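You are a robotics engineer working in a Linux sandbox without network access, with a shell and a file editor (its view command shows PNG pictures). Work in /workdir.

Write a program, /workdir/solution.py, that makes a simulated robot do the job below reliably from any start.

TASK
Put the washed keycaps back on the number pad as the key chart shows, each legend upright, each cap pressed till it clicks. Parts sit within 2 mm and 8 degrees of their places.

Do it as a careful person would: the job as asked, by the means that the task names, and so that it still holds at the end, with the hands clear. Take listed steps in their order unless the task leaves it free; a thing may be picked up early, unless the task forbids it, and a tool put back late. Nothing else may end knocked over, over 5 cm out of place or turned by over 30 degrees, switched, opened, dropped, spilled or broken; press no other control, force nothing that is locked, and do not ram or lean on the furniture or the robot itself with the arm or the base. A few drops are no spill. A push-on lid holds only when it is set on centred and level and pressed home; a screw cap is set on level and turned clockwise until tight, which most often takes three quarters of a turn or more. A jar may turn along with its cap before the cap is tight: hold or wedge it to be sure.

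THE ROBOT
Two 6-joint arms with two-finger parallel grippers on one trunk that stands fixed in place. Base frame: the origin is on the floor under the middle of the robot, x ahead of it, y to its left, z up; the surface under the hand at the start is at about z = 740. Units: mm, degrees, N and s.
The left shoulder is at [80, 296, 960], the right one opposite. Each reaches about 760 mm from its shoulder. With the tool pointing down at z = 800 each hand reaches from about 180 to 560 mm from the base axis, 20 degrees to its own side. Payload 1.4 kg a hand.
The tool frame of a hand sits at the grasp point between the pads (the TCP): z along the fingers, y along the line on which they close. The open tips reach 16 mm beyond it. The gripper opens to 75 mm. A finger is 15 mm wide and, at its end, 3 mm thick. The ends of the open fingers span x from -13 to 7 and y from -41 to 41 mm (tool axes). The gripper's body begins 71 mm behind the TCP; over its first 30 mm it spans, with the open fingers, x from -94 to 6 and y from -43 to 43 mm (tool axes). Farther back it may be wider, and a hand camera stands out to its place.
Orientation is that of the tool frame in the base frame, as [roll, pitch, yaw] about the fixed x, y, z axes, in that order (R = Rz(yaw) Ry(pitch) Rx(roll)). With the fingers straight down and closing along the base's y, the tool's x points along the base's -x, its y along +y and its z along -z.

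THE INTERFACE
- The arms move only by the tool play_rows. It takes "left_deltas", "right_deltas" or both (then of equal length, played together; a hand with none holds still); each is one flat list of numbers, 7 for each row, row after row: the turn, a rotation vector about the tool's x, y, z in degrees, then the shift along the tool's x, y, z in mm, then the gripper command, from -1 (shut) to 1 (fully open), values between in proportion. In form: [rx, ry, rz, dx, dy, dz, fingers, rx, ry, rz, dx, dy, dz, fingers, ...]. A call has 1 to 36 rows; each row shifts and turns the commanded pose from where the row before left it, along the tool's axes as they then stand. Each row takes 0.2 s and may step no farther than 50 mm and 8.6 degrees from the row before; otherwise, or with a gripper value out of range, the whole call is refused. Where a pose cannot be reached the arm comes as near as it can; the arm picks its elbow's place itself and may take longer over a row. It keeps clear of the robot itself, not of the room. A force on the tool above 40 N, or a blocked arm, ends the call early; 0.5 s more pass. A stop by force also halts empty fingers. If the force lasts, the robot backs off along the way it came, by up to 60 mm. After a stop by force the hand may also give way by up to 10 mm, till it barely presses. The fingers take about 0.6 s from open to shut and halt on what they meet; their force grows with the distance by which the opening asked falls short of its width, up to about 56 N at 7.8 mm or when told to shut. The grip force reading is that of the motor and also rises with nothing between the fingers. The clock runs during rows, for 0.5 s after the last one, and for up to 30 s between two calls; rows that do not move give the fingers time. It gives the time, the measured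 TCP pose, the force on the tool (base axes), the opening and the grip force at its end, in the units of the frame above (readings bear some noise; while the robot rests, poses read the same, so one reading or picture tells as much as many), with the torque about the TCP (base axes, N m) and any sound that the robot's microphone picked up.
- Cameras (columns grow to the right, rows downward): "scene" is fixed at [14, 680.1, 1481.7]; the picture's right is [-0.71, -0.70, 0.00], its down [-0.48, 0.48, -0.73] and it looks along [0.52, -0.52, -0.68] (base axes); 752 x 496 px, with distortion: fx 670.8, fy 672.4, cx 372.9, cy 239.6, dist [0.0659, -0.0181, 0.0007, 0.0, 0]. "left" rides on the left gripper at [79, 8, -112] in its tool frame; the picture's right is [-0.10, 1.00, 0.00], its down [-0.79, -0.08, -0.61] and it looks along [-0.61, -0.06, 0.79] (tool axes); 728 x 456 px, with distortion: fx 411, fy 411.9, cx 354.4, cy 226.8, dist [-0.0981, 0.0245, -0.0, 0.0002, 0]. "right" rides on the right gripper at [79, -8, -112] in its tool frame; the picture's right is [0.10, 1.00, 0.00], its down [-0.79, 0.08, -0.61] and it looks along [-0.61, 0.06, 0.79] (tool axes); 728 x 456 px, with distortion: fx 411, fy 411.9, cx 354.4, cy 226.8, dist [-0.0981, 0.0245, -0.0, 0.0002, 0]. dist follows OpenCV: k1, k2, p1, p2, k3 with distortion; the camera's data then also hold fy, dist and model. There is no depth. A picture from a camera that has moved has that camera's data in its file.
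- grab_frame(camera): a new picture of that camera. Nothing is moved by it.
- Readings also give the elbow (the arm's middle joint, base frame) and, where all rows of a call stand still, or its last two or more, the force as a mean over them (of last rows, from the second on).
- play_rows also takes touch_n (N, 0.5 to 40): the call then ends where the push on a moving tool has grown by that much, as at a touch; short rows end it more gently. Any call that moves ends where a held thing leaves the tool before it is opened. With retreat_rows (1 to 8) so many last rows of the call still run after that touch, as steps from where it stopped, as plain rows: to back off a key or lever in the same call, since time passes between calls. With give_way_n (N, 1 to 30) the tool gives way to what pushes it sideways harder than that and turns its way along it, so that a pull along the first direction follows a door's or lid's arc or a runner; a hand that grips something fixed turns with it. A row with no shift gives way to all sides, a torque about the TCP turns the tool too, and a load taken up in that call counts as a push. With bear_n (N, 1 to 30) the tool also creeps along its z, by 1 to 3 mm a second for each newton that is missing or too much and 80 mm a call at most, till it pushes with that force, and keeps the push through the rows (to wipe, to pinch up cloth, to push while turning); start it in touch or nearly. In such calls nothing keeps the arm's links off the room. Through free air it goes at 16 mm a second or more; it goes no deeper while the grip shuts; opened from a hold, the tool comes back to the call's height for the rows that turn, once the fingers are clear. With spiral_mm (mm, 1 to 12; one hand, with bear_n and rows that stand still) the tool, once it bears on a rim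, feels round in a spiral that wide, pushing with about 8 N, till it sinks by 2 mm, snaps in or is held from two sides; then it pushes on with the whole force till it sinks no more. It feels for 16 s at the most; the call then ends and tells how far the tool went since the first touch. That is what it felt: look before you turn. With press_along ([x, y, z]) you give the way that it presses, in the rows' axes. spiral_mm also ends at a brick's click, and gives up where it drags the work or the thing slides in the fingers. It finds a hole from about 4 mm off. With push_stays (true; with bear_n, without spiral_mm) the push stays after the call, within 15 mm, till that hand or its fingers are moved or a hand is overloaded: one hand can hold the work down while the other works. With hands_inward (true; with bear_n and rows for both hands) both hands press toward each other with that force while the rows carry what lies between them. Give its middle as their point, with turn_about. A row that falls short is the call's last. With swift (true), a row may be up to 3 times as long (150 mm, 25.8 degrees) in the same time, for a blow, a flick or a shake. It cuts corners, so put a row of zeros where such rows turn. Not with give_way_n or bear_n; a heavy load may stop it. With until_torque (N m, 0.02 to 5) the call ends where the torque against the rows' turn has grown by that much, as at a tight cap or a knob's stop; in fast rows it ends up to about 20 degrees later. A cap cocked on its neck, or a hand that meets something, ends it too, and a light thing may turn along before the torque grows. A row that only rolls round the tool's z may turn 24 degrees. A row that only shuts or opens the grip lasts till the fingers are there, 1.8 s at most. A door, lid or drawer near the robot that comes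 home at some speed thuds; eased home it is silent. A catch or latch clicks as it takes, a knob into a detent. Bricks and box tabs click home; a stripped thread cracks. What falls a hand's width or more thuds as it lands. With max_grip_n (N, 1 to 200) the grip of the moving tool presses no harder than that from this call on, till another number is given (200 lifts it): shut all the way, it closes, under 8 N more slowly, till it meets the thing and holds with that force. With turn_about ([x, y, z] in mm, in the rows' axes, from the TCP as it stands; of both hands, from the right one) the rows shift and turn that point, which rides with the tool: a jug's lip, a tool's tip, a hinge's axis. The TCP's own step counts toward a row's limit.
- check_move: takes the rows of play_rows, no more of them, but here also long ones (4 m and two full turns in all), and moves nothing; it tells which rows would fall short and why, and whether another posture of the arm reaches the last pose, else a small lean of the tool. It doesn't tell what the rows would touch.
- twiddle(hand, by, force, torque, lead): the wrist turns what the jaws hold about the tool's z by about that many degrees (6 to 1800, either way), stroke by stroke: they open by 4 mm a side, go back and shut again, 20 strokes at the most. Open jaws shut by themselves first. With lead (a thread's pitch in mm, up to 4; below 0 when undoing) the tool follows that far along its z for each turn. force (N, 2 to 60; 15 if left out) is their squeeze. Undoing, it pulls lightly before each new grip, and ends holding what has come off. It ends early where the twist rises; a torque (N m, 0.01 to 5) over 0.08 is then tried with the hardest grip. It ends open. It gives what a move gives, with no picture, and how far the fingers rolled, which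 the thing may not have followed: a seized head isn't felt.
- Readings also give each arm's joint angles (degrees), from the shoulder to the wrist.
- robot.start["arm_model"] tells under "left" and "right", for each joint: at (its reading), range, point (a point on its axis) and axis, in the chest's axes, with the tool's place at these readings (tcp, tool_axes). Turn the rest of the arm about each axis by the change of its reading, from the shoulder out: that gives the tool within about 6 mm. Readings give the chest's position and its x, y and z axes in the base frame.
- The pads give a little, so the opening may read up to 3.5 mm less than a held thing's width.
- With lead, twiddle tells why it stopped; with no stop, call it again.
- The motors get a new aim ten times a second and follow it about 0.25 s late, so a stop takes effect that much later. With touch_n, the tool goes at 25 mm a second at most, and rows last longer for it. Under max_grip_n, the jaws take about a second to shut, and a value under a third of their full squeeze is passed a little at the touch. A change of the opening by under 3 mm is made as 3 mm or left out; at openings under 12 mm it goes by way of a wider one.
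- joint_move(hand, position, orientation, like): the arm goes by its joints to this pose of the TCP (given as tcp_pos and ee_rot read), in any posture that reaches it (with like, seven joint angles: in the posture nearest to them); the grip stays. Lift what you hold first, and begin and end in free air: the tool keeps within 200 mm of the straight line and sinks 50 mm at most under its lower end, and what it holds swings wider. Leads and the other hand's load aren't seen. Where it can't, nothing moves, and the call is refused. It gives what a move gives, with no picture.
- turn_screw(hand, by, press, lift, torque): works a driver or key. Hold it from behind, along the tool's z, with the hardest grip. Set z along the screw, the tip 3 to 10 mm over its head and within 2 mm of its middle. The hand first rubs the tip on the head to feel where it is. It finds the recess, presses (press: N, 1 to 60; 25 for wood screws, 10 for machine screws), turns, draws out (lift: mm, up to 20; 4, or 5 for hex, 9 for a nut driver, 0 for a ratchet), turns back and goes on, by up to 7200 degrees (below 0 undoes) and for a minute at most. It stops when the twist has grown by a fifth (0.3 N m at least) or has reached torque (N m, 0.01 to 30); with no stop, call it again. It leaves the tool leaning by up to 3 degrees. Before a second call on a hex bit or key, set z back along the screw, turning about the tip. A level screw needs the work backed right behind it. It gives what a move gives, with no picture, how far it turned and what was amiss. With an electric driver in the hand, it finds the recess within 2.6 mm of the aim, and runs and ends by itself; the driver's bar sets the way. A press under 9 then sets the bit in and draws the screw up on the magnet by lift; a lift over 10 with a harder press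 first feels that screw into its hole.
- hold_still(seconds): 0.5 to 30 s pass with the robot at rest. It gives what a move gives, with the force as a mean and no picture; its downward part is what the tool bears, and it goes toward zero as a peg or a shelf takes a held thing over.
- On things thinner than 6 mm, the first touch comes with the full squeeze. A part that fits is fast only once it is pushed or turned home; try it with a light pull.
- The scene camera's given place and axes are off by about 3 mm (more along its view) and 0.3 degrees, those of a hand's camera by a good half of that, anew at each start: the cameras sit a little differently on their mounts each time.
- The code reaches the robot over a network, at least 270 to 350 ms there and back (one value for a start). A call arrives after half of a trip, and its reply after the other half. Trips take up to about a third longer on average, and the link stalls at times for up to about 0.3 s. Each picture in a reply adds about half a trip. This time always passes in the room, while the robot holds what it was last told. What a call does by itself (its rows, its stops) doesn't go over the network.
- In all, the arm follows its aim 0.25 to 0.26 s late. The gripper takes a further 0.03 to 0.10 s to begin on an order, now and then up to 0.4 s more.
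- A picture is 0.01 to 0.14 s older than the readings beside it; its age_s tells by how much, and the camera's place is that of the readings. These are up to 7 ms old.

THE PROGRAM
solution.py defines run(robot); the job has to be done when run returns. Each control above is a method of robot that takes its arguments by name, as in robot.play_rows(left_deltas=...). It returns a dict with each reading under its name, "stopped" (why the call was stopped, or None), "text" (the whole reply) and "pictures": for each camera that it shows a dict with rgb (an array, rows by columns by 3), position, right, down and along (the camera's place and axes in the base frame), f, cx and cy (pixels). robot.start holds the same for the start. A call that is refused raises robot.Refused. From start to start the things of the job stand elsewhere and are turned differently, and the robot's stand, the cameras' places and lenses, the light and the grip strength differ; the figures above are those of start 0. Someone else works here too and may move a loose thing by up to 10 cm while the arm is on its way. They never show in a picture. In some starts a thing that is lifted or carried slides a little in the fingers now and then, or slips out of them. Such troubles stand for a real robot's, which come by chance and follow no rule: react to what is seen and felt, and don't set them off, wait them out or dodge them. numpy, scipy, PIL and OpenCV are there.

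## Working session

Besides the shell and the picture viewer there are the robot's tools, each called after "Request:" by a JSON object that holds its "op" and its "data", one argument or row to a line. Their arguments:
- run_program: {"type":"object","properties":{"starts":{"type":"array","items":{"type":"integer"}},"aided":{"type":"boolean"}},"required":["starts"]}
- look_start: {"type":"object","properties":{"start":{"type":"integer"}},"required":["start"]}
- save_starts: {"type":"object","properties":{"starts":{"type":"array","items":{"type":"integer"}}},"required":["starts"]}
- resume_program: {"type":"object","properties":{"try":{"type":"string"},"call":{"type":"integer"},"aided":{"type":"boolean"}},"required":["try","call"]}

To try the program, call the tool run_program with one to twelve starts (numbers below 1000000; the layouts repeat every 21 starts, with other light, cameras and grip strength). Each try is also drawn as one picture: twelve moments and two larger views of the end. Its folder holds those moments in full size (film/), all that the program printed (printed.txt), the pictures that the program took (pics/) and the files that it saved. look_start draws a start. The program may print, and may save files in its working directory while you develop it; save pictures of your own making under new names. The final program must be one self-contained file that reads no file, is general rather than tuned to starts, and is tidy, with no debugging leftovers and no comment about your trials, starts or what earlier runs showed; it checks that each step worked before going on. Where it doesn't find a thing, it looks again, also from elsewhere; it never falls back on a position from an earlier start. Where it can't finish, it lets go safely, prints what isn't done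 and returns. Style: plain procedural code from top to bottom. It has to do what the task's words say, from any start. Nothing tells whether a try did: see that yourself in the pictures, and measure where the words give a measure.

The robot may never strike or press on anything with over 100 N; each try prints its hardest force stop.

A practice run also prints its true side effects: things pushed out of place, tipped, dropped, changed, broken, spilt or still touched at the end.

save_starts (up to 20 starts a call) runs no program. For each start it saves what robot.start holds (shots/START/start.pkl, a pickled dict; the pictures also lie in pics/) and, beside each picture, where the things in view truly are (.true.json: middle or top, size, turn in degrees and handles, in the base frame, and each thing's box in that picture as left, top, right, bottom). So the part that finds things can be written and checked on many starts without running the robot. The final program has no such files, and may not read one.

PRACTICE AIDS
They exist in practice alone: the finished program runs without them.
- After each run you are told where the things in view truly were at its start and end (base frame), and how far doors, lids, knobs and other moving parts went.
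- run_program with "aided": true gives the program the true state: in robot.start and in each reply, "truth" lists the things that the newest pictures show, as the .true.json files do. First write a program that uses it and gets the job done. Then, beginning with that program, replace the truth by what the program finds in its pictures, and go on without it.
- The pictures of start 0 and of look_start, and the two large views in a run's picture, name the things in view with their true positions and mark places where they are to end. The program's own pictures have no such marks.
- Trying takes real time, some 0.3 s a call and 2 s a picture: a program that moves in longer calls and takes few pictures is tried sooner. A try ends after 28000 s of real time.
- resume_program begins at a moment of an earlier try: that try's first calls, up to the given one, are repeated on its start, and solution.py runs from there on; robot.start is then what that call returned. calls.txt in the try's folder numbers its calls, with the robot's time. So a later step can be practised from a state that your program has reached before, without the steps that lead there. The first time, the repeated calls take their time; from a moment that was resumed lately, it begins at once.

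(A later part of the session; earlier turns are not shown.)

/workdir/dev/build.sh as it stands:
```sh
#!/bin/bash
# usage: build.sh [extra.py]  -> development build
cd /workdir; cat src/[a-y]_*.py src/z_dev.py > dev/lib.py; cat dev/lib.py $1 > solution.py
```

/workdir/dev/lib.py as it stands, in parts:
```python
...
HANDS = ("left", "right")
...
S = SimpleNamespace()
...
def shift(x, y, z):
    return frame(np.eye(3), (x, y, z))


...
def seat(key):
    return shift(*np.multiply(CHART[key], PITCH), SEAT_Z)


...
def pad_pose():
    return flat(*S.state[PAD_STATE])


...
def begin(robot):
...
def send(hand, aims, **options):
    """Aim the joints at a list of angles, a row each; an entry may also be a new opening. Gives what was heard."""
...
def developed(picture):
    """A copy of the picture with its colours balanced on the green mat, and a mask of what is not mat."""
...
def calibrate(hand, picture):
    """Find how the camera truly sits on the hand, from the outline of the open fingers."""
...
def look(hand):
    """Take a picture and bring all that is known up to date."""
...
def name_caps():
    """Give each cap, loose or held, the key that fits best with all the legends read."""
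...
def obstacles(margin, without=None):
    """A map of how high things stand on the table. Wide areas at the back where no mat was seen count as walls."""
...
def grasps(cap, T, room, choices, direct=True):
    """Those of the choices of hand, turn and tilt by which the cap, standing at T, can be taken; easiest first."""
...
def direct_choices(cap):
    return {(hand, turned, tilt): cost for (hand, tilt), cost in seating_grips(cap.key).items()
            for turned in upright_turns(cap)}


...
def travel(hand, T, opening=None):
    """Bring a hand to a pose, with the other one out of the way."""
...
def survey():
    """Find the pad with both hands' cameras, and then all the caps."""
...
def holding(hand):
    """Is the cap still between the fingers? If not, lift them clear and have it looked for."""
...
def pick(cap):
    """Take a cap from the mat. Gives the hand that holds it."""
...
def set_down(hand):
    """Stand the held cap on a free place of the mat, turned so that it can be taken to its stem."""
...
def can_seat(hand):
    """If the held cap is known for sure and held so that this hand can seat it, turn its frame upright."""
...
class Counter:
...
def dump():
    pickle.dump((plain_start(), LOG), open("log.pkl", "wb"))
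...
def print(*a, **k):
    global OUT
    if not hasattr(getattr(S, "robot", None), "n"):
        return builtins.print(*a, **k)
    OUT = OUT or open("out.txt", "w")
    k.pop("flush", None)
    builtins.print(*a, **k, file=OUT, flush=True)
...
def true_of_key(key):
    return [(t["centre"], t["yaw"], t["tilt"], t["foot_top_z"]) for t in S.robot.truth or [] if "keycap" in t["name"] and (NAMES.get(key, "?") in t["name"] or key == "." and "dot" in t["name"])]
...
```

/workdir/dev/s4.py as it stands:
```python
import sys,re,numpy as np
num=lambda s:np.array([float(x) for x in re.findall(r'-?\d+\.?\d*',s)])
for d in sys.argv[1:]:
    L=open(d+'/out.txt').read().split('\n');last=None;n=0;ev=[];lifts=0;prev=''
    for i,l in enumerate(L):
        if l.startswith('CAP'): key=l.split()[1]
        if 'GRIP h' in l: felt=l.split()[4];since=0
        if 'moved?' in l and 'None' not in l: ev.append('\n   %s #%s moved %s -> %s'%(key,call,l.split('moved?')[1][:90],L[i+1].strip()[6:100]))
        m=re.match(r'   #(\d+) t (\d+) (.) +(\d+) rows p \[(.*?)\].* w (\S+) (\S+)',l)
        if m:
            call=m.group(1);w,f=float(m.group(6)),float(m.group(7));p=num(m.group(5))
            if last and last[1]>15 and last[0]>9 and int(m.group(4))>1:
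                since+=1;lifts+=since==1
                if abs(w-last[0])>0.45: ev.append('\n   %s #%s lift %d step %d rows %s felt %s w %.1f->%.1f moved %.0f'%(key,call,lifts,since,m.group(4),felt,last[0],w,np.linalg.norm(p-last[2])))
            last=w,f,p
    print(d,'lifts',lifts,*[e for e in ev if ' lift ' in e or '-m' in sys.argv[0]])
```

```bash
cd /workdir && cat dev/s3.py; python3 dev/s3.py runs/028_start{0,4,7,10,11} | cut -c1-1500
```

```text
import sys,re
for d in sys.argv[1:]:
    out=[];ex=0
    for l in open(d+'/out.txt'):
        if l.startswith('EXPLORE'): ex+=1;continue
        t=None
        if l.startswith('CAP'):
            m=re.search(r'\(\[(.*?)\], (\S+), (\S+),',l); t='\n%s %s'%(l.split()[1],(m.group(1).replace('.0','').replace(' ','')+'/t'+m.group(3)) if m else '')
        elif 'hover' in l: t='hv(%s,%s,%s)'%(l.split()[2][0],l.split()[3],l.split()[4])
        elif 'GRIP h' in l: t='G%s/%s'%(l.split()[2],l.split()[4])
        elif 'at cap' in l: t='a'
        elif 'REFIT' in l: t='R'
        elif 'clicked at' in l: t=None if '14' in l else 'c'+l.split()[-1]
        elif 'PRESSED' in l: t='PRESS'+l.split()[-1][0]
        elif 'set down' in l: t='DOWN'
        elif 'off seat' in l: t='o'
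        elif 'NOT SEATED' in l: t='NOT'
        elif 'SEATED' in l: t='OK' if l.count('True')==2 else 'OK?'+''.join(w[0] for w in l.split() if w in ('True','False'))
        elif 'DROPPED' in l: t='DROPPED'+''.join(re.findall(r'\(\[.*?\], \S+, \S+,',l)).replace('.0','').replace(' ','')
        elif 'LOSE' in l: t='lose'
        elif 'SURPRISE' in l: t='!'
        elif 'search' in l: t='search'
        elif 'stopped' in l: t='STOP'
        elif 'out of reach' in l: t='SHORT'
        if t:
            if ex: out.append('E%d'%ex);ex=0
            out.append(t)
    s=' '.join(out)
    s=re.sub(r'( \S+)\1{2,}',lambda m:'%s*%d'%(m.group(1),len(m.group(0))//len(m.group(1))),s)
    s=re.sub(r'\n(\S+) \S* hv\(\w,\d+,\d+\)( a| a a)? G\S+ R( o|\*\d)* OK (?=\n|$)',r'[\1] ',s+' ');s=re.sub(r'\n(\S+) \S* hv\(\w,\d+,\d+\)( a| a a)? G\S+ R DOWN (?=\n|\[)',r'(\1) ',s)
    print('==',d,s)
== runs/028_start0 search E6 
- 410,136,746/t0 hv(l,0,28) a G8.4/8.3 R STOP DROPPED([387,164,748],121,102, lose 
- 387,164,748/t102 hv(r,90,20) lose E14 lose E12 
* 479,14,746/t0 hv(l,0,28) a G9.3/8.8 R o R o OK E4 
/ 377,325,746/t0 hv(l,270,28) a a G8.8/7.8 R o o OK E1 
Num 635,254,746/t0 hv(l,0,28) a G8.0/7.3 R DOWN R E1 
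Num 452,235,746/t0 hv(l,90,28) a G8.2/8.3 R o o c20 OK E2 
9 354,164,746/t0 hv(l,270,20) a a G7.3/7.3 R DOWN E2 
9 416,120,746/t0 hv(l,90,28) E2 
9 416,120,746/t0 hv(l,90,28) a a G9.7/9.3 R o o OK E2 
8 533,415,746/t0 hv(l,0,28) a G8.9/8.8 R STOP DROPPED([584,240,748],-110,102, lose E8 
8 584,240,748/t102 hv(l,270,28) a*3 
- 387,164,748/t102 hv(l,270,28) E2 
8 584,240,748/t102 hv(l,270,28) lose E3 
7 592,-151,746/t0 hv(r,0,28) a G8.1/7.8 R DOWN E4 
7 482,1,746/t0 hv(l,180,28) a G9.3/9.3 R o*3 OK E3 
6 453,396,746/t0 hv(l,270,28) a G9.2/7.8 R o o OK E2 
8 584,240,748/t102 hv(l,0,28) lose E2 
8 584,240,748/t102 hv(l,0,28) lose E3 
5 565,-191,746/t0 hv(r,0,20) a G8.6/7.8 R DOWN E3 
5 481,4,746/t0 hv(l,270,28) a a G9.8/9.3 R o o OK E3 
4 642,459,746/t0 hv(l,0,45) a G7.0/5.8 R DOWN R E2 
8 584,240,748/t102 hv(l,270,28) E3 
4 485,297,746/t0 hv(l,90,28) a G9.2/9.3 R o o OK E3 
Enter 513,242,746/t0 hv(l,0,28) a G8.5/10.5 R a G8.0/8.8 R o o NOT o o OK E3 
3 542,310,746/t0 hv(l,270,28) a G9.1/8.8 R o o OK E3 
2 518,38,746/t0 hv(l,270,28) a G8.7/8.8 R o o c20 OK E2 
8 584,240,748/t102 hv(l,270,36) E3 
1 352,258,746/t0 hv(l,0,28) a*7 E3 
1 352,258,746/t0 hv(l,0,28) a a G8.7/8.3 R o o c20 OK E3 
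.  hv(l,270,36) a G9.3/9.3 R a a G9.5/9.8 R a a G9.6/9.8 R a G7.5/7.8 R DOWN R E3 
.  hv(l,270,28) a G9.3/8.8 R a G9.7/8.8 R a G9.2/8.8 R o o OK E25 search E10 
8 584,240,748/t102 hv(l,270,28) 
- 387,164,748/t102 hv(l,270,28) lose 
== runs/028_start4 search E6 
- 372,-184,746/t0 hv(r,0,36) a G9.4/8.8 R a G9.5/9.5 R a G9.6/8.8 R a G9.6/8.8 R a G9.9/9.5 R a G9.4/8.8 R DOWN R 
- 423,-30,746/t0 hv(l,0,36) a a G8.9/7.3 R a G10.4/9.5 R a*3 G10.2/9.5 R DOWN R 
- 423,-32,746/t0 hv(l,0,36) a G9.5/8.8 R a G9.7/8.8 R a G9.2/8.8 R a G9.4/8.8 R a G9.3/8.0 R a G9.6/9.5 R DOWN R 
- 423,-31,746/t0 hv(l,0,36) a G9.5/8.8 R a G9.7/9.5 R a G9.9/9.5 R a G9.8/8.8 R a G9.6/8.8 R a G9.4/8.8 R DOWN R 
- 424,-31,746/t0 hv(l,0,36) a a G8.8/8.0 R a G9.6/8.8 R a*3 G9.4/8.8 R DOWN R 
- 423,-32,746/t0 hv(l,0,36) a G9.4/8.8 R a G9.5/8.8 R a G9.2/8.8 R a G9.4/8.8 R a G8.9/8.8 R a G9.3/8.8 R DOWN R 
- 422,-32,746/t0 hv(l,0,36) a a G8.3/7.3 R a G10.0/8.8 R a a G10.3/9.5 R a G9.6/8.8 R DOWN R 
- 425,-32,746/t0 hv(l,0,36) a a G8.4/7.3 R a G9.1/8.0 R a G8.9/7.3 R a*3 G10.9/9.5 R DOWN R E20 
* 535,205,746/t0 hv(l,270,20) a G7.8/6.5 R DOWN E1 
* 480,207,746/t0 hv(l,180,32) a G9.0/8.8 R STOP DROPPED([552,68,769],-136,46, lose E10 
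/ 331,266,746/t0 hv(l,0,32) a G9.5/10.5 R o*4 NOT o o NOT o o NOT o o NOT o o NOT DOWN E2 
/ 423,61,746/t0 hv(l,0,32) a a G9.1/8.0 R a G9.1/8.8 R a G10.2/8.8 R o*3 NOT o o NOT o*3 NOT o o NOT o o NOT DOWN E2 
/ 421,63,746/t0 hv(l,0,32) a a G9.4/8.8 R o o NOT o o R o NOT DOWN R E2 
/ 419,65,746/t0 hv(l,0,32) a G9.1/9.5 R STOP DROPPED([453,15,748],16,102, lose E12 
+ 318,-90,746/t0 hv(l,180,28) a a G9.5/9.5 R STOP DROPPED([550,16,765],-168,144, lose E11 
9 474,-54,746/t0 hv(r,90,20) a G7.1/7.3 R DOWN E5 
9 480,-58,746/t0 hv(l,90,32) a G9.5/9.5 R o*3 NOT o*3 NOT o o NOT o o NOT o o OK E5 
8 421,127,746/t0 hv(r,0,28) a G7.9/5.5 R DOWN E5 
8 420,57,746/t0 hv(l,180,28) a G9.4/9.5 R o R o NOT DOWN R E5 
8 420,61,746/t0 hv(l,0,28) 
== runs/028_start7 search E15 (-) [-] [*] 
/ 334,292,746/t0 hv(l,0,28) a*7 
/ 334,292,746/t0 hv(l,0,28) a*6 G8.2/8.0 R DOWN [/] 
Num 560,278,746/t0 hv(l,0,20) a G8.1/9.0 R DOWN STOP DROPPED([447,269,746],128,180, lose E2 
Num 447,269,746/t180 hv(l,0,28) lose E14 
+ 405,158,746/t0 hv(l,180,28) a*5 G7.8/8.0 R o o OK 
Num 447,269,746/t180 hv(l,0,28) lose E3 
9 340,-41,746/t0 hv(l,270,28) a G9.2/10.0 R o*3 OK E1 
8 307,217,746/t0 hv(l,0,20) a*7 G6.8/6.0 R DOWN E1 
8 328,213,746/t0 hv(l,90,28) a G8.8/9.0 R o*3 OK E2 
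6 518,-19,746/t0 hv(l,270,28) a G9.4/9.0 R o*3 OK E3 
4 468,394,746/t0 hv(l,270,28) a G8.4/9.0 R o o OK E3 
Enter 487,48,746/t0 hv(l,0,28) a G8.2/9.0 R o*3 OK E3 
3 360,77,746/t0 hv(l,270,28) a G9.1/9.0 R STOP DROPPED([499,-5,746],-54,180, lose E5 
Num 447,269,746/t180 hv(l,0,28) lose E6 
2 509,369,746/t0 hv(l,270,20) a G7.8/6.0 R DOWN E4 
2 480,300,746/t0 hv(l,270,20) a G7.6/8.0 R DOWN E4 
2 480,331,746/t0 hv(l,180,28) a G8.6/8.0 R o o OK E4 
1 627,416,746/t0 hv(l,0,35) a a G7.6/7.0 R DOWN E4 
1 482,329,746/t0 hv(l,270,28) a a G9.3/9.0 R o o OK E4 
.  hv(r,270,28) a*3 G6.8/6.0 R DOWN R E1 lose E2 
5 594,2,746/t0 hv(r,0,41) a G7.1/8.0 R DOWN E2 
5 482,60,746/t0 hv(l,180,28) a a G9.0/9.0 R o o search OK E2 
3 499,-5,746/t180 hv(l,270,28) lose E3 
.  hv(l,0,28) lose a G8.6/8.0 R a G9.3/9.0 R o o OK?FT E3 
0 400,215,746/t0 hv(l,180,28) a G8.7/8.6 R o o OK?FT E2 
3 499,-5,746/t180 hv(l,270,28) 
== runs/028_start10 search search E1 lose E2 lose E5 
- 427,-74,746/t0 hv(r,0,32) a*6 G8.6/8.8 R o o STOP c20 OK 
* 489,326,746/t0 hv(l,0,20) a*4 G8.1/8.5 R DOWN R 
* 483,207,746/t0 hv(l,90,28) a G9.3/9.3 R STOP DROPPED([569,128,746],-16,180, lose E27 
/ 372,14,746/t0 hv(l,270,28) a a G9.4/9.3 R STOP DROPPED([449,6,748],88,102, lose E8 
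Num 578,151,746/t0 hv(l,270,41) search a search a G7.9/6.8 R DOWN search R search E1 
/ 449,6,748/t102 hv(l,270,28) E2 
Num 481,208,746/t0 hv(l,180,28) a G8.9/8.8 R o o OK E2 
+ 530,-57,746/t0 hv(r,180,20) a G8.5/8.8 R DOWN E4 
+ 423,-121,746/t0 hv(l,0,28) a G8.5/8.5 R a G8.3/8.5 R a G9.1/8.5 R o o OK E2 
9  hv(l,270,28) a*6 G8.8/8.5 R o*3 OK E1 
/ 449,6,748/t102 hv(l,270,28) E2 
8 537,334,746/t0 hv(l,0,20) a G7.4/6.5 R DOWN E2 
8 483,210,746/t0 hv(l,90,28) a G9.2/8.8 R o o OK E1 
/ 449,6,748/t102 hv(l,270,28) E2 
7 389,-46,746/t0 hv(r,90,36) a a G9.6/10.0 R a G9.2/9.3 R a a G7.8/7.5 R a G10.0/10.8 R DOWN lose E2 
7 391,-32,746/t0 hv(l,90,28) a*3 G9.6/9.5 R o o OK E1 
/ 449,6,748/t102 hv(l,270,28) 
* 569,128,746/t180 hv(l,270,28) E1 
/ 449,6,748/t102 hv(l,270,28) 
* 569,128,746/t180 hv(l,270,32) lose E2 
6 449,167,746/t0 hv(r,0,32) a G8.3/6.8 R a G9.7/9.5 R o o OK E1 
/ 449,6,748/t102 hv(l,270,28) E1 
/ 449,6,748/t102 hv(l,270,32) lose E2 
5 526,-250,746/t0 hv(r,180,32) a G9.2/9.3 R o o OK E2 
4 653,254,746/t0 hv(l,270,35) a G6.8/5.5 R DOWN R E2 
4 482,149,746/t0 hv(l,180,28) a G9.3/8.5 R o o OK E2 
Enter 497,-124,746/t0 hv(r,0,28) a G8.3/9.3 R o o OK E2 
3 544,-168,746/t0 hv(r,270,20) a G8.7/8.5 R DOWN E2 
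3 423,-61,746/t0 hv(l,90,28) a G8.4/8.0 R o o OK E2 
2 319,46,746/t0 hv(l,270,20) a G7.9/6.8 R DOWN E2 
2 329,31,746/t0 hv(l,180,28) a G8.6/7.3 R a a G10.9/11.3 R a G8.2/6.8 R a*3 E2 
2 330,30,746/t0 hv(l,180,28) a a G8.7/8.8 R 
== runs/028_start11 search E13 [-] [*] [/] [Num] (+) 
+ 421,-60,746/t0 hv(l,180,28) a 
+ 421,-60,746/t0 hv(l,270,28) 
+ 421,-60,746/t0 hv(l,180,28) hv(l,180,28) a G9.6/8.0 R a G9.7/8.3 R o o OK (9) [9] (8) 
8 482,-60,746/t0 hv(l,180,28) a G8.8/8.5 R STOP DROPPED([480,-52,746],-16,180, lose E1 
8 480,-52,746/t180 hv(l,270,28) lose E1 
8 480,-52,746/t180 hv(l,270,28) lose E2 
8 480,-52,746/t180 hv(l,270,28) lose E13 (7) 
8 480,-52,746/t180 hv(l,270,28) lose E1 
7 422,-59,746/t0 hv(l,180,28) a G8.4/9.0 R o o OK E1 
6 595,215,746/t0 hv(l,270,28) a G8.9/8.8 R DOWN E1 
6 476,211,746/t0 hv(l,180,28) a G9.2/9.0 R o o OK E1 
5  hv(r,270,36) a a G9.2/9.0 R o o OK E4 [4] 
8 480,-52,746/t180 hv(l,270,28) lose E1 
Enter 583,384,746/t0 hv(l,0,28) lose a a G9.2/10.0 R o*4 OK 
8 480,-52,746/t180 hv(l,270,28) lose E1 
3 612,130,746/t0 hv(l,0,28) a G8.1/2.5 R DOWN R E1 
3 422,58,746/t0 hv(r,90,28) a G8.4/7.8 R a G9.2/9.3 R o*3 OK E2 
1 443,155,746/t0 hv(l,270,20) a G7.9/7.5 R DOWN E2 
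1 448,151,746/t0 hv(l,180,28) a G9.4/9.5 R STOP DROPPED([485,83,764],2,102, lose E9 
.  hv(r,0,41) a G7.6/7.8 R DOWN R E3 
.  hv(l,270,28) a a G8.1/8.0 R o o OK?FT E3 
0 499,-166,746/t0 hv(r,180,28) a G9.1/9.6 R o*4 NOT R o*3 NOT R o DOWN R E3 
0 418,121,746/t0 hv(r,0,28) a G8.4/7.9 R o*5 NOT o o NOT o o NOT o o NOT DOWN E3 
0 422,124,746/t0 hv(r,0,28) a G9.1/9.1 R o o NOT o R o NOT o R o NOT DOWN R E3 
0 446,153,746/t0 hv(l,0,28) a G8.9/8.4 R o o R o NOT DOWN R E3 
0 475,154,746/t0 hv(l,0,28) a G9.3/8.6 R o o R o NOT DOWN R E3 
0 476,153,746/t0 hv(l,0,28) a G9.3/8.9 R o R o NOT DOWN R E3 
0 472,153,746/t0 hv(l,0,28) a G9.1/8.9 R 
```

```bash
cd /workdir && cp -r src dev/src_028 && cat > dev/x.py <<'EOF'
MAX_CALLS = 300
def run(robot):
    try:
        begin(Counter(robot))
        for hand in HANDS:
            calibrate(hand, developed(robot.start["pictures"][hand]))
        survey()
        done = set()
        for n in range(40):
            name_caps()
            caps = [c for c in S.caps if c.key and c.key not in done and c.read and c.key != "." and grasps(c, c.T, obstacles(4, c), direct_choices(c))]
            if not caps:
                done = set(); continue
            cap = caps[0]; done.add(cap.key)
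            print("CAP", cap.key, "time %.0f" % S.reading["time_s"], true_of_key(cap.key))
            hand = pick(cap)
            if hand is None: continue
            send(hand, [0], max_grip_n=4)
            if can_seat(hand):
                travel(hand, pad_pose() @ shift(-0.2, 0, 25) @ seat(cap.key) @ cap.grip)
                if not holding(hand): continue
                look(hand)
            set_down(hand)
            if S.robot.n > 265: break
    finally:
        dump()
EOF
bash dev/build.sh dev/x.py
```

```text
(no output)
```

Request:
{"op": "run_program", "data": {
  "starts": [0,4,7,10,11,13,16,19],
  "aided": true
}}

```text
start 0: the program crashed; ended at 689 s after 300 calls; force stops 0; side effects: none; picture: runs/031_start0/film.png
truly, at the start (base frame, mm): num lock keycap middle [635.0, 254.0, 746.0], turned 15.0 degrees; slash keycap middle [377.0, 325.0, 746.0], turned 52.0 degrees; star keycap middle [479.0, 14.0, 746.0], turned -69.0 degrees; minus keycap middle [410.0, 136.0, 746.0], turned -19.0 degrees; digit seven keycap middle [592.0, -151.0, 746.0], turned 129.0 degrees; digit eight keycap middle [533.0, 415.0, 746.0], turned -42.0 degrees; digit nine keycap middle [354.0, 164.0, 746.0], turned 82.0 degrees; plus keycap middle [273.0, 6.0, 746.0], turned 119.0 degrees; digit four keycap middle [642.0, 459.0, 746.0], turned 68.0 degrees; digit five keycap middle [565.0, -191.0, 746.0], turned -156.0 degrees; digit six keycap middle [453.0, 396.0, 746.0], turned -145.0 degrees; digit one keycap middle [352.0, 258.0, 746.0], turned -70.0 degrees; digit two keycap middle [518.0, 38.0, 746.0], turned -160.0 degrees; digit three keycap middle [542.0, 310.0, 746.0], turned -102.0 degrees; enter keycap middle [513.0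, 242.0, 746.0], turned -4.0 degrees; digit zero keycap middle [399.0, 227.0, 746.0], turned -49.0 degrees
truly, at the end (base frame, mm): num lock keycap middle [635.0, 254.0, 746.0], turned 15.0 degrees; slash keycap middle [482.0, 297.0, 746.0], turned 90.0 degrees; digit seven keycap middle [592.0, -151.0, 746.0], turned 129.0 degrees; digit eight keycap middle [420.0, 299.0, 746.0], turned -92.0 degrees; digit nine keycap middle [354.0, 164.0, 746.0], turned 82.0 degrees; plus keycap middle [273.0, 6.0, 746.0], turned 119.0 degrees; digit four keycap middle [642.0, 459.0, 746.0], turned 68.0 degrees; digit five keycap middle [565.0, -191.0, 746.0], turned -156.0 degrees; digit six keycap middle [386.0, 31.0, 746.0], turned -132.0 degrees; digit one keycap middle [352.0, 258.0, 746.0], turned -70.0 degrees; digit two keycap middle [481.0, 240.0, 746.0], turned -92.0 degrees; digit three keycap middle [419.0, 151.0, 746.0], turned -110.0 degrees; enter keycap middle [387.0, 91.0, 746.0], turned -131.0 degrees; digit zero keycap middle [399.0, 227.0, 746.0], turned -49.0 degrees; decimal point keycap middle [603.0, 10.0, 746.0], turned -142.0 degrees; digit zero switch stem middle [485.0, 169.0, 765.0], slid to -0.0 (shut 0.0, open 3.0)
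truly, parts that move: digit zero switch stem slides from 0 (shut) to 3 (open) mm: -0 at the start, -0 to -0 on the way, -0 at the end
Traceback (most recent call last):
  File "solution.py", line 1592, in run
    hand = pick(cap)
  File "solution.py", line 1312, in pick
    reach(hand, shift(0, 0, lift - excess) @ cap.T @ grasp.grip, 9, (1.3, 1.5, 0.6))
    ~~~~~^^^^^^^^^^^^^^^^^^^^^^^^^^^^^^^^^^^^^^^^^^^^^^^^^^^^^^^^^^^^^^^^^^^^^^^^^^^
  File "solution.py", line 566, in reach
    settle(hand, goal if error(goal) < 0.75 else joints_for(hand, T), height)
    ~~~~~~^^^^^^^^^^^^^^^^^^^^^^^^^^^^^^^^^^^^^^^^^^^^^^^^^^^^^^^^^^^^^^^^^^^
  File "solution.py", line 543, in settle
    play(hand, start + [top + (q - top) * part for part in (0, 0, 0.35, 0.65, 0.87, 1)])
    ~~~~^^^^^^^^^^^^^^^^^^^^^^^^^^^^^^^^^^^^^^^^^^^^^^^^^^^^^^^^^^^^^^^^^^^^^^^^^^^^^^^^
  File "solution.py", line 502, in play
    send(hand, aims + aims[-1:] + path[-1:])
    ~~~~^^^^^^^^^^^^^^^^^^^^^^^^^^^^^^^^^^^^
  File "solution.py", line 473, in send
    take_reading(S.robot.play_rows(**{hand + "_deltas": np.ravel(rows[first:first + 36]).tolist()}, **options))
                 ~~~~~~~~~~~~~~~~~^^^^^^^^^^^^^^^^^^^^^^^^^^^^^^^^^^^^^^^^^^^^^^^^^^^^^^^^^^^^^^^^^^^^^^^^^^^^
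  File "solution.py", line 1524, in call
    if self.n > MAX_CALLS: raise RuntimeError('too many calls')
                           ^^^^^^^^^^^^^^^^^^^^^^^^^^^^^^^^^^^^
RuntimeError: too many calls

start 4: the program ran to its end; ended at 621 s after 276 calls; force stops 0; side effects: none; picture: runs/031_start4/film.png
truly, at the start (base frame, mm): num lock keycap middle [687.0, 328.0, 746.0], turned 31.0 degrees; slash keycap middle [331.0, 266.0, 746.0], turned 158.0 degrees; star keycap middle [535.0, 205.0, 746.0], turned 114.0 degrees; minus keycap middle [372.0, -184.0, 746.0], turned -46.0 degrees; digit seven keycap middle [465.0, 153.0, 746.0], turned 126.0 degrees; digit eight keycap middle [421.0, 127.0, 746.0], turned 97.0 degrees; digit nine keycap middle [474.0, -54.0, 746.0], turned 41.0 degrees; plus keycap middle [318.0, -90.0, 746.0], turned 114.0 degrees; digit four keycap middle [310.0, 80.0, 746.0], turned 149.0 degrees; digit five keycap middle [475.0, -123.0, 746.0], turned 11.0 degrees; digit six keycap middle [515.0, 156.0, 746.0], turned 76.0 degrees; digit one keycap middle [346.0, 381.0, 746.0], turned -160.0 degrees; digit two keycap middle [478.0, -198.0, 746.0], turned 163.0 degrees; digit three keycap middle [523.0, -83.0, 746.0], turned -64.0 degrees; enter keycap middle [668.0, 255.0, 746.0], turned -56.0 degrees; digit zero keycap middle [575.0, -126.0, 746.0], turned 132.0 degrees
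truly, at the end (base frame, mm): num lock keycap middle [687.0, 328.0, 746.0], turned 31.0 degrees; slash keycap middle [420.0, -62.0, 746.0], turned 54.0 degrees; star keycap middle [535.0, 205.0, 746.0], turned 114.0 degrees; minus keycap middle [451.0, -120.0, 746.0], turned -110.0 degrees; digit seven keycap middle [465.0, 153.0, 746.0], turned 126.0 degrees; digit eight keycap middle [421.0, 127.0, 746.0], turned 97.0 degrees; digit nine keycap middle [481.0, -60.0, 746.0], turned -89.0 degrees; plus keycap middle [388.0, 181.0, 746.0], turned -111.0 degrees; digit four keycap middle [454.0, 210.0, 746.0], turned -112.0 degrees; digit five keycap middle [422.0, 61.0, 746.0], turned -90.0 degrees; digit one keycap middle [363.0, -3.0, 746.0], turned -132.0 degrees; digit two keycap middle [391.0, -176.0, 746.0], turned 165.0 degrees; digit three keycap middle [422.0, -1.0, 746.0], turned -90.0 degrees; enter keycap middle [668.0, 255.0, 746.0], turned -56.0 degrees; digit zero keycap middle [364.0, 59.0, 746.0], turned 91.0 degrees; decimal point keycap middle [379.0, -97.0, 746.0], turned -151.0 degrees

start 7: the program ran to its end; ended at 596 s after 282 calls; force stops 0; side effects: none; picture: runs/031_start7/film.png
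truly, at the start (base frame, mm): num lock keycap middle [560.0, 278.0, 746.0], turned 55.0 degrees; slash keycap middle [334.0, 292.0, 746.0], turned 87.0 degrees; star keycap middle [513.0, 258.0, 746.0], turned -87.0 degrees; minus keycap middle [426.0, 108.0, 746.0], turned 17.0 degrees; digit eight keycap middle [307.0, 217.0, 746.0], turned 42.0 degrees; digit nine keycap middle [340.0, -41.0, 746.0], turned -179.0 degrees; plus keycap middle [405.0, 158.0, 746.0], turned -102.0 degrees; digit four keycap middle [468.0, 394.0, 746.0], turned -148.0 degrees; digit five keycap middle [594.0, 2.0, 746.0], turned 116.0 degrees; digit six keycap middle [518.0, -19.0, 746.0], turned -138.0 degrees; digit one keycap middle [627.0, 416.0, 746.0], turned 178.0 degrees; digit two keycap middle [509.0, 369.0, 746.0], turned 118.0 degrees; digit three keycap middle [360.0, 77.0, 746.0], turned -176.0 degrees; enter keycap middle [487.0, 48.0, 746.0], turned -85.0 degrees; digit zero keycap middle [400.0, 215.0, 746.0], turned 17.0 degrees; decimal point keycap middle [588.0, -141.0, 746.0], turned -9.0 degrees
truly, at the end (base frame, mm): num lock keycap middle [560.0, 278.0, 746.0], turned 55.0 degrees; slash keycap middle [479.0, -2.0, 746.0], turned 49.0 degrees; star keycap middle [481.0, 298.0, 746.0], turned -90.0 degrees; minus keycap middle [426.0, 108.0, 746.0], turned 17.0 degrees; digit seven keycap middle [744.0, -96.0, 746.0], turned -117.0 degrees; digit nine keycap middle [478.0, 238.0, 746.0], turned -92.0 degrees; plus keycap middle [420.0, 31.0, 746.0], turned -130.0 degrees; digit four keycap middle [422.0, 299.0, 746.0], turned -92.0 degrees; digit five keycap middle [594.0, 2.0, 746.0], turned 116.0 degrees; digit six keycap middle [476.0, 55.0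, 746.0], turned -112.0 degrees; digit one keycap middle [627.0, 416.0, 746.0], turned 178.0 degrees; digit two keycap middle [509.0, 369.0, 746.0], turned 118.0 degrees; digit three keycap middle [419.0, 180.0, 746.0], turned -110.0 degrees; enter keycap middle [358.0, 89.0, 746.0], turned -130.0 degrees; digit zero keycap middle [389.0, 241.0, 746.0], turned 69.0 degrees; decimal point keycap middle [588.0, -141.0, 746.0], turned -9.0 degrees
truly, parts that move: minus switch stem slides from 0 (shut) to 3 (open) mm: -0 at the start, -0 to -0 on the way, -0 at the end

start 10: the program ran to its end; ended at 670 s after 284 calls; force stops 0; side effects: none; picture: runs/031_start10/film.png
truly, at the start (base frame, mm): num lock keycap middle [578.0, 143.0, 746.0], turned 99.0 degrees; slash keycap middle [372.0, 14.0, 746.0], turned 79.0 degrees; star keycap middle [489.0, 326.0, 746.0], turned 57.0 degrees; minus keycap middle [427.0, -74.0, 746.0], turned -89.0 degrees; digit seven keycap middle [389.0, -46.0, 746.0], turned 3.0 degrees; digit eight keycap middle [537.0, 334.0, 746.0], turned 37.0 degrees; digit nine keycap middle [340.0, 196.0, 746.0], turned -98.0 degrees; plus keycap middle [530.0, -57.0, 746.0], turned 51.0 degrees; digit four keycap middle [653.0, 254.0, 746.0], turned 159.0 degrees; digit five keycap middle [526.0, -250.0, 746.0], turned -177.0 degrees; digit six keycap middle [449.0, 167.0, 746.0], turned -23.0 degrees; digit one keycap middle [553.0, 246.0, 746.0], turned -177.0 degrees; digit two keycap middle [319.0, 46.0, 746.0], turned 102.0 degrees; digit three keycap middle [544.0, -168.0, 746.0], turned 80.0 degrees; enter keycap middle [497.0, -124.0, 746.0], turned -56.0 degrees; digit zero keycap middle [382.0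, 65.0, 746.0], turned -61.0 degrees
truly, at the end (base frame, mm): num lock keycap middle [578.0, 143.0, 746.0], turned 99.0 degrees; slash keycap middle [481.0, 149.0, 746.0], turned 71.0 degrees; star keycap middle [482.0, 298.0, 746.0], turned -39.0 degrees; minus keycap middle [424.0, -33.0, 746.0], turned -133.0 degrees; digit seven keycap middle [425.0, 150.0, 746.0], turned -70.0 degrees; digit eight keycap middle [537.0, 334.0, 746.0], turned 37.0 degrees; digit nine keycap middle [481.0, 208.0, 746.0], turned -109.0 degrees; plus keycap middle [364.0, -4.0, 746.0], turned 49.0 degrees; digit four keycap middle [653.0, 254.0, 746.0], turned 159.0 degrees; digit five keycap middle [526.0, -250.0, 746.0], turned -177.0 degrees; digit six keycap middle [425.0, 27.0, 746.0], turned -92.0 degrees; digit one keycap middle [553.0, 246.0, 746.0], turned -177.0 degrees; digit two keycap middle [319.0, 46.0, 746.0], turned 102.0 degrees; digit three keycap middle [544.0, -168.0, 746.0], turned 80.0 degrees; enter keycap middle [390.0, -89.0, 746.0], turned -90.0 degrees; digit zero keycap middle [395.0, 87.0, 746.0], turned -89.0 degrees

start 11: the program ran to its end; ended at 606 s after 266 calls; force stops 0; side effects: none; picture: runs/031_start11/film.png
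truly, at the start (base frame, mm): num lock keycap middle [523.0, 175.0, 746.0], turned -88.0 degrees; slash keycap middle [396.0, -51.0, 746.0], turned -100.0 degrees; star keycap middle [455.0, 338.0, 746.0], turned 170.0 degrees; minus keycap middle [378.0, 25.0, 746.0], turned -120.0 degrees; digit seven keycap middle [477.0, -113.0, 746.0], turned 91.0 degrees; digit eight keycap middle [508.0, -71.0, 746.0], turned 97.0 degrees; digit nine keycap middle [354.0, 242.0, 746.0], turned 20.0 degrees; plus keycap middle [559.0, -221.0, 746.0], turned 100.0 degrees; digit four keycap middle [419.0, 62.0, 746.0], turned -82.0 degrees; digit five keycap middle [449.0, -210.0, 746.0], turned -143.0 degrees; digit six keycap middle [595.0, 215.0, 746.0], turned 126.0 degrees; digit one keycap middle [443.0, 155.0, 746.0], turned 137.0 degrees; digit two keycap middle [701.0, 334.0, 746.0], turned -83.0 degrees; digit three keycap middle [612.0, 130.0, 746.0], turned 26.0 degrees; enter keycap middle [583.0, 384.0, 746.0], turned -60.0 degrees; digit zero keycap middle [499.0, -166.0, 746.0], turned -141.0 degrees
truly, at the end (base frame, mm): slash keycap middle [451.0, -60.0, 746.0], turned -129.0 degrees; minus keycap middle [423.0, 1.0, 746.0], turned -130.0 degrees; digit seven keycap middle [477.0, -113.0, 746.0], turned 91.0 degrees; digit eight keycap middle [508.0, -71.0, 746.0], turned 97.0 degrees; digit nine keycap middle [354.0, 242.0, 746.0], turned 20.0 degrees; plus keycap middle [365.0, 32.0, 746.0], turned 91.0 degrees; digit four keycap middle [421.0, 62.0, 746.0], turned -129.0 degrees; digit five keycap middle [390.0, 123.0, 746.0], turned -69.0 degrees; digit six keycap middle [595.0, 215.0, 746.0], turned 126.0 degrees; digit one keycap middle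 [443.0, 155.0, 746.0], turned 137.0 degrees; digit two keycap middle [701.0, 334.0, 746.0], turned -83.0 degrees; digit three keycap middle [612.0, 130.0, 746.0], turned 26.0 degrees; enter keycap middle [390.0, -91.0, 746.0], turned -91.0 degrees; digit zero keycap middle [332.0, 90.0, 746.0], turned -69.0 degrees; decimal point keycap middle [628.0, -32.0, 746.0], turned -174.0 degrees; digit zero switch stem middle [485.0, 69.0, 765.0], slid to -0.0 (shut 0.0, open 3.0)
truly, parts that move: digit zero switch stem slides from 0 (shut) to 3 (open) mm: -0 at the start, -0 to -0 on the way, -0 at the end

start 13: the program crashed; ended at 685 s after 300 calls; force stops 0; side effects: none; picture: runs/031_start13/film.png
truly, at the start (base frame, mm): num lock keycap middle [341.0, 299.0, 746.0], turned 86.0 degrees; slash keycap middle [402.0, 259.0, 746.0], turned -158.0 degrees; star keycap middle [557.0, -35.0, 746.0], turned -59.0 degrees; minus keycap middle [419.0, 77.0, 746.0], turned 69.0 degrees; digit seven keycap middle [483.0, -72.0, 746.0], turned 7.0 degrees; digit eight keycap middle [473.0, 232.0, 746.0], turned 81.0 degrees; digit nine keycap middle [612.0, -140.0, 746.0], turned 128.0 degrees; plus keycap middle [325.0, 79.0, 746.0], turned 121.0 degrees; digit four keycap middle [385.0, 190.0, 746.0], turned -120.0 degrees; digit five keycap middle [427.0, -29.0, 746.0], turned -4.0 degrees; digit six keycap middle [593.0, 221.0, 746.0], turned -159.0 degrees; digit one keycap middle [505.0, 334.0, 746.0], turned 68.0 degrees; digit two keycap middle [438.0, 32.0, 746.0], turned 82.0 degrees; digit three keycap middle [378.0, 144.0, 746.0], turned -135.0 degrees; enter keycap middle [488.0, 160.0, 746.0], turned -76.0 degrees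; digit zero keycap middle [528.0, -144.0, 746.0], turned 36.0 degrees
truly, at the end (base frame, mm): num lock keycap middle [341.0, 299.0, 746.0], turned 86.0 degrees; slash keycap middle [362.0, 32.0, 746.0], turned -130.0 degrees; star keycap middle [346.0, -106.0, 746.0], turned -71.0 degrees; minus keycap middle [419.0, 77.0, 746.0], turned 69.0 degrees; digit seven keycap middle [483.0, -72.0, 746.0], turned 7.0 degrees; digit eight keycap middle [473.0, 232.0, 746.0], turned 81.0 degrees; digit nine keycap middle [612.0, -140.0, 746.0], turned 128.0 degrees; plus keycap middle [325.0, 79.0, 746.0], turned 121.0 degrees; digit four keycap middle [416.0, 182.0, 746.0], turned -110.0 degrees; digit five keycap middle [420.0, -32.0, 746.0], turned -132.0 degrees; digit six keycap middle [485.0, -31.0, 746.0], turned -127.0 degrees; digit one keycap middle [505.0, 334.0, 746.0], turned 68.0 degrees; digit two keycap middle [438.0, 32.0, 746.0], turned 82.0 degrees; digit three keycap middle [388.0, 123.0, 746.0], turned -111.0 degrees; enter keycap middle [480.0, 150.0, 746.0], turned -110.0 degrees; digit zero keycap middle [363.0, -61.0, 746.0], turned 89.0 degrees
Traceback (most recent call last):
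  File "solution.py", line 1592, in run
    hand = pick(cap)
  File "solution.py", line 1323, in pick
    send(hand, [0], max_grip_n=25)
    ~~~~^^^^^^^^^^^^^^^^^^^^^^^^^^
  File "solution.py", line 473, in send
    take_reading(S.robot.play_rows(**{hand + "_deltas": np.ravel(rows[first:first + 36]).tolist()}, **options))
                 ~~~~~~~~~~~~~~~~~^^^^^^^^^^^^^^^^^^^^^^^^^^^^^^^^^^^^^^^^^^^^^^^^^^^^^^^^^^^^^^^^^^^^^^^^^^^^
  File "solution.py", line 1524, in call
    if self.n > MAX_CALLS: raise RuntimeError('too many calls')
                           ^^^^^^^^^^^^^^^^^^^^^^^^^^^^^^^^^^^^
RuntimeError: too many calls

start 16: the program crashed; ended at 705 s after 300 calls; force stops 0; side effects: none; picture: runs/031_start16/film.png
truly, at the start (base frame, mm): num lock keycap middle [502.0, -71.0, 746.0], turned 91.0 degrees; slash keycap middle [362.0, 180.0, 746.0], turned 129.0 degrees; star keycap middle [429.0, -62.0, 746.0], turned 57.0 degrees; minus keycap middle [541.0, -44.0, 746.0], turned 50.0 degrees; digit seven keycap middle [380.0, -209.0, 746.0], turned 153.0 degrees; digit eight keycap middle [344.0, 265.0, 746.0], turned 103.0 degrees; digit nine keycap middle [611.0, 172.0, 746.0], turned 19.0 degrees; plus keycap middle [428.0, 6.0, 746.0], turned 165.0 degrees; digit four keycap middle [536.0, 227.0, 746.0], turned -98.0 degrees; digit five keycap middle [547.0, 147.0, 746.0], turned -45.0 degrees; digit six keycap middle [480.0, 197.0, 746.0], turned 151.0 degrees; digit one keycap middle [381.0, 83.0, 746.0], turned 98.0 degrees; digit two keycap middle [455.0, -201.0, 746.0], turned -110.0 degrees; digit three keycap middle [357.0, -73.0, 746.0], turned -70.0 degrees; enter keycap middle [541.0, 299.0, 746.0], turned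 -34.0 degrees; digit zero keycap middle [548.0, -130.0, 746.0], turned -150.0 degrees
truly, at the end (base frame, mm): num lock keycap middle [502.0, -71.0, 746.0], turned 91.0 degrees; slash keycap middle [361.0, 180.0, 746.0], turned 71.0 degrees; star keycap middle [429.0, -62.0, 746.0], turned 57.0 degrees; minus keycap middle [541.0, -44.0, 746.0], turned 50.0 degrees; digit seven keycap middle [380.0, -209.0, 746.0], turned 153.0 degrees; digit eight keycap middle [344.0, 265.0, 746.0], turned 103.0 degrees; digit nine keycap middle [611.0, 172.0, 746.0], turned 19.0 degrees; plus keycap middle [453.0, -124.0, 746.0], turned -129.0 degrees; digit four keycap middle [481.0, 209.0, 746.0], turned -110.0 degrees; digit five keycap middle [423.0, 30.0, 746.0], turned -128.0 degrees; digit six keycap middle [499.0, 140.0, 746.0], turned 133.0 degrees; digit one keycap middle [381.0, 83.0, 746.0], turned 98.0 degrees; digit two keycap middle [394.0, -30.0, 746.0], turned -90.0 degrees; digit three keycap middle [365.0, 28.0, 746.0], turned -89.0 degrees; enter keycap middle [423.0, 149.0, 746.0], turned -111.0 degrees; digit zero keycap middle [363.0, -90.0, 746.0], turned -89.0 degrees
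truly, parts that move: digit four switch stem slides from 0 (shut) to 3 (open) mm: -0 at the start, -0 to -0 on the way, -0 at the end; digit seven switch stem slides from 0 (shut) to 3 (open) mm: -0 at the start, -0 to -0 on the way, -0 at the end; num lock switch stem slides from 0 (shut) to 3 (open) mm: -0 at the start, -0 to -0 on the way, -0 at the end; decimal point switch stem slides from 0 (shut) to 3 (open) mm: -0 at the start, -0 to -0 on the way, -0 at the end; digit one switch stem slides from 0 (shut) to 3 (open) mm: -0 at the start, -0 to -0 on the way, -0 at the end; enter switch stem slides from 0 (shut) to 3 (open) mm: -0 at the start, -0 to -0 on the way, -0 at the end; minus switch stem slides from 0 (shut) to 3 (open) mm: -0 at the start, -0 to -0 on the way, -0 at the end; digit zero switch stem slides from 0 (shut) to 3 (open) mm: -0 at the start, -0 to -0 on the way, -0 at the end
Traceback (most recent call last):
  File "solution.py", line 1599, in run
    set_down(hand)
    ~~~~~~~~^^^^^^
  File "solution.py", line 1363, in set_down
    let_go(hand, S.reading[hand + "_width"] + 18)
    ~~~~~~^^^^^^^^^^^^^^^^^^^^^^^^^^^^^^^^^^^^^^^
  File "solution.py", line 1342, in let_go
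    rise(hand, 30)
    ~~~~^^^^^^^^^^
  File "solution.py", line 534, in rise
    play(hand, [raised(hand, S.joints[hand], height * part) for part in (0.04, 0.1, 0.2, 0.35, 0.6, 1)])
    ~~~~^^^^^^^^^^^^^^^^^^^^^^^^^^^^^^^^^^^^^^^^^^^^^^^^^^^^^^^^^^^^^^^^^^^^^^^^^^^^^^^^^^^^^^^^^^^^^^^^
  File "solution.py", line 502, in play
    send(hand, aims + aims[-1:] + path[-1:])
    ~~~~^^^^^^^^^^^^^^^^^^^^^^^^^^^^^^^^^^^^
  File "solution.py", line 473, in send
    take_reading(S.robot.play_rows(**{hand + "_deltas": np.ravel(rows[first:first + 36]).tolist()}, **options))
                 ~~~~~~~~~~~~~~~~~^^^^^^^^^^^^^^^^^^^^^^^^^^^^^^^^^^^^^^^^^^^^^^^^^^^^^^^^^^^^^^^^^^^^^^^^^^^^
  File "solution.py", line 1524, in call
    if self.n > MAX_CALLS: raise RuntimeError('too many calls')
                           ^^^^^^^^^^^^^^^^^^^^^^^^^^^^^^^^^^^^
RuntimeError: too many calls

start 19: the program ran to its end; ended at 611 s after 272 calls; force stops 0; side effects: none; picture: runs/031_start19/film.png
truly, at the start (base frame, mm): num lock keycap middle [505.0, 260.0, 746.0], turned 28.0 degrees; slash keycap middle [450.0, 213.0, 746.0], turned 149.0 degrees; star keycap middle [614.0, 141.0, 746.0], turned 132.0 degrees; minus keycap middle [578.0, -29.0, 746.0], turned -143.0 degrees; digit seven keycap middle [498.0, -187.0, 746.0], turned 162.0 degrees; digit eight keycap middle [446.0, 270.0, 746.0], turned 24.0 degrees; digit nine keycap middle [587.0, -244.0, 746.0], turned -170.0 degrees; plus keycap middle [324.0, 61.0, 746.0], turned 13.0 degrees; digit four keycap middle [620.0, 218.0, 746.0], turned -67.0 degrees; digit five keycap middle [337.0, -60.0, 746.0], turned -52.0 degrees; digit six keycap middle [634.0, 54.0, 746.0], turned 106.0 degrees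; digit one keycap middle [533.0, 314.0, 746.0], turned -167.0 degrees; digit two keycap middle [414.0, -1.0, 746.0], turned -143.0 degrees; digit three keycap middle [393.0, 117.0, 746.0], turned 175.0 degrees; enter keycap middle [479.0, -137.0, 746.0], turned 42.0 degrees; digit zero keycap middle [488.0, -52.0, 746.0], turned -52.0 degrees
truly, at the end (base frame, mm): num lock keycap middle [505.0, 260.0, 746.0], turned 28.0 degrees; slash keycap middle [482.0, 149.0, 746.0], turned 70.0 degrees; star keycap middle [668.0, 77.0, 746.0], turned 134.0 degrees; minus keycap middle [578.0, -29.0, 746.0], turned -143.0 degrees; digit seven keycap middle [498.0, -187.0, 746.0], turned 162.0 degrees; digit eight keycap middle [446.0, 270.0, 746.0], turned 24.0 degrees; digit nine keycap middle [587.0, -244.0, 746.0], turned -170.0 degrees; plus keycap middle [420.0, -88.0, 746.0], turned -88.0 degrees; digit four keycap middle [478.0, 210.0, 746.0], turned -109.0 degrees; digit five keycap middle [421.0, 118.0, 746.0], turned -112.0 degrees; digit six keycap middle [634.0, 54.0, 746.0], turned 106.0 degrees; digit one keycap middle [533.0, 314.0, 746.0], turned -167.0 degrees; digit two keycap middle [422.0, 1.0, 746.0], turned -129.0 degrees; digit three keycap middle [424.0, 60.0, 746.0], turned -130.0 degrees; enter keycap middle [479.0, -137.0, 746.0], turned 42.0 degrees; digit zero keycap middle [481.0, -58.0, 746.0], turned -92.0 degrees
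```

```bash
cd /workdir; python3 dev/s4.py runs/031_start*; for s in runs/031_start*; do echo "== $s"; grep -n -B4 "DROPPED" $s/out.txt | grep -E "^[0-9]+.   #|DROPPED" | cut -c1-230; grep -c "moved?.*\] tip" $s/out.txt; done;  python3 dev/s3.py runs/031_start{0,4,7,10,11} | cut -c1-200
```

```text
runs/031_start0 lifts 8
runs/031_start10 lifts 9
runs/031_start11 lifts 11
runs/031_start13 lifts 10
runs/031_start16 lifts 8
runs/031_start19 lifts 12
runs/031_start4 lifts 9
runs/031_start7 lifts 12
== runs/031_start0
2
== runs/031_start10
1
== runs/031_start11
0
== runs/031_start13
0
== runs/031_start16
0
== runs/031_start19
0
== runs/031_start4
0
== runs/031_start7
1
== runs/031_start0 search E6 (-) (3) (Enter) 
2 518,38,746/t0 hv(l,270,28) a*3 G9.9/9.8 R DOWN (*) 
1 352,258,746/t0 hv(l,0,28) a*7 
/ 377,325,746/t0 hv(l,270,28) a G8.2/7.8 R R DOWN R (6) (8) 
1 352,258,746/t0 hv(l,0,28) a*4 
== runs/031_start4 search E6 lose 
5 475,-123,746/t0 hv(r,90,36) a a G9.4/8.8 R lose DOWN (3) (0) 
- 372,-184,746/t0 hv(r,0,36) a G9.7/9.5 R a G9.7/8.8 R a G9.6/8.8 R a G9.6/8.8 R a G9.4/8.0 R a G9.5/8.8 R DOWN R (4) (9) 
/ 331,266,746/t0 hv(l,0,32) lose a G8.2/7.3 R a*4 G9.0/9.5 R a G9.0/9.5 R DOWN (1) 
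+ 318,-90,746/t0 hv(l,180,28) a a G9.3/8.8 R DOWN lose lose 
== runs/031_start7 search E15 (+) (3) (9) (*) (Enter) (6) 
0 400,215,746/t0 hv(l,180,28) a G8.7/7.6 R a a G9.1/9.6 R DOWN 
/ 334,292,746/t0 hv(l,0,28) a a G8.3/8.0 R DOWN R (4) (+) (3) 
9 450,240,746/t0 hv(l,0,28) a a G9.1/9.0 R DOWN 
== runs/031_start10 search search E1 lose E1 lose E1 lose E5 (0) (6) (/) (7) (-) 
+ 530,-57,746/t0 hv(l,180,32) a G9.1/9.3 R a G8.8/8.8 R DOWN R 
9 340,196,746/t0 hv(l,270,28) a*6 G9.3/8.8 R DOWN 
Enter 497,-124,746/t0 hv(r,0,28) a*3 G8.9/10.5 R a a G7.8/8.8 R DOWN 
* 489,326,746/t0 hv(l,0,28) hv(l,0,20) a G7.4/7.5 R DOWN 
== runs/031_start11 search E13 (-) (4) 
/ 396,-51,746/t0 hv(l,0,28) a a G8.2/7.0 R a G9.7/9.5 R DOWN (5) (*) 
+ 559,-221,746/t0 hv(r,0,28) a G9.1/9.3 R a G8.9/9.5 R DOWN (Num) 
Enter 583,384,746/t0 hv(l,0,28) lose a a G9.5/10.5 R DOWN (0) (-) 
4 421,63,746/t0 hv(l,0,28) a G9.1/8.8 R DOWN 
```

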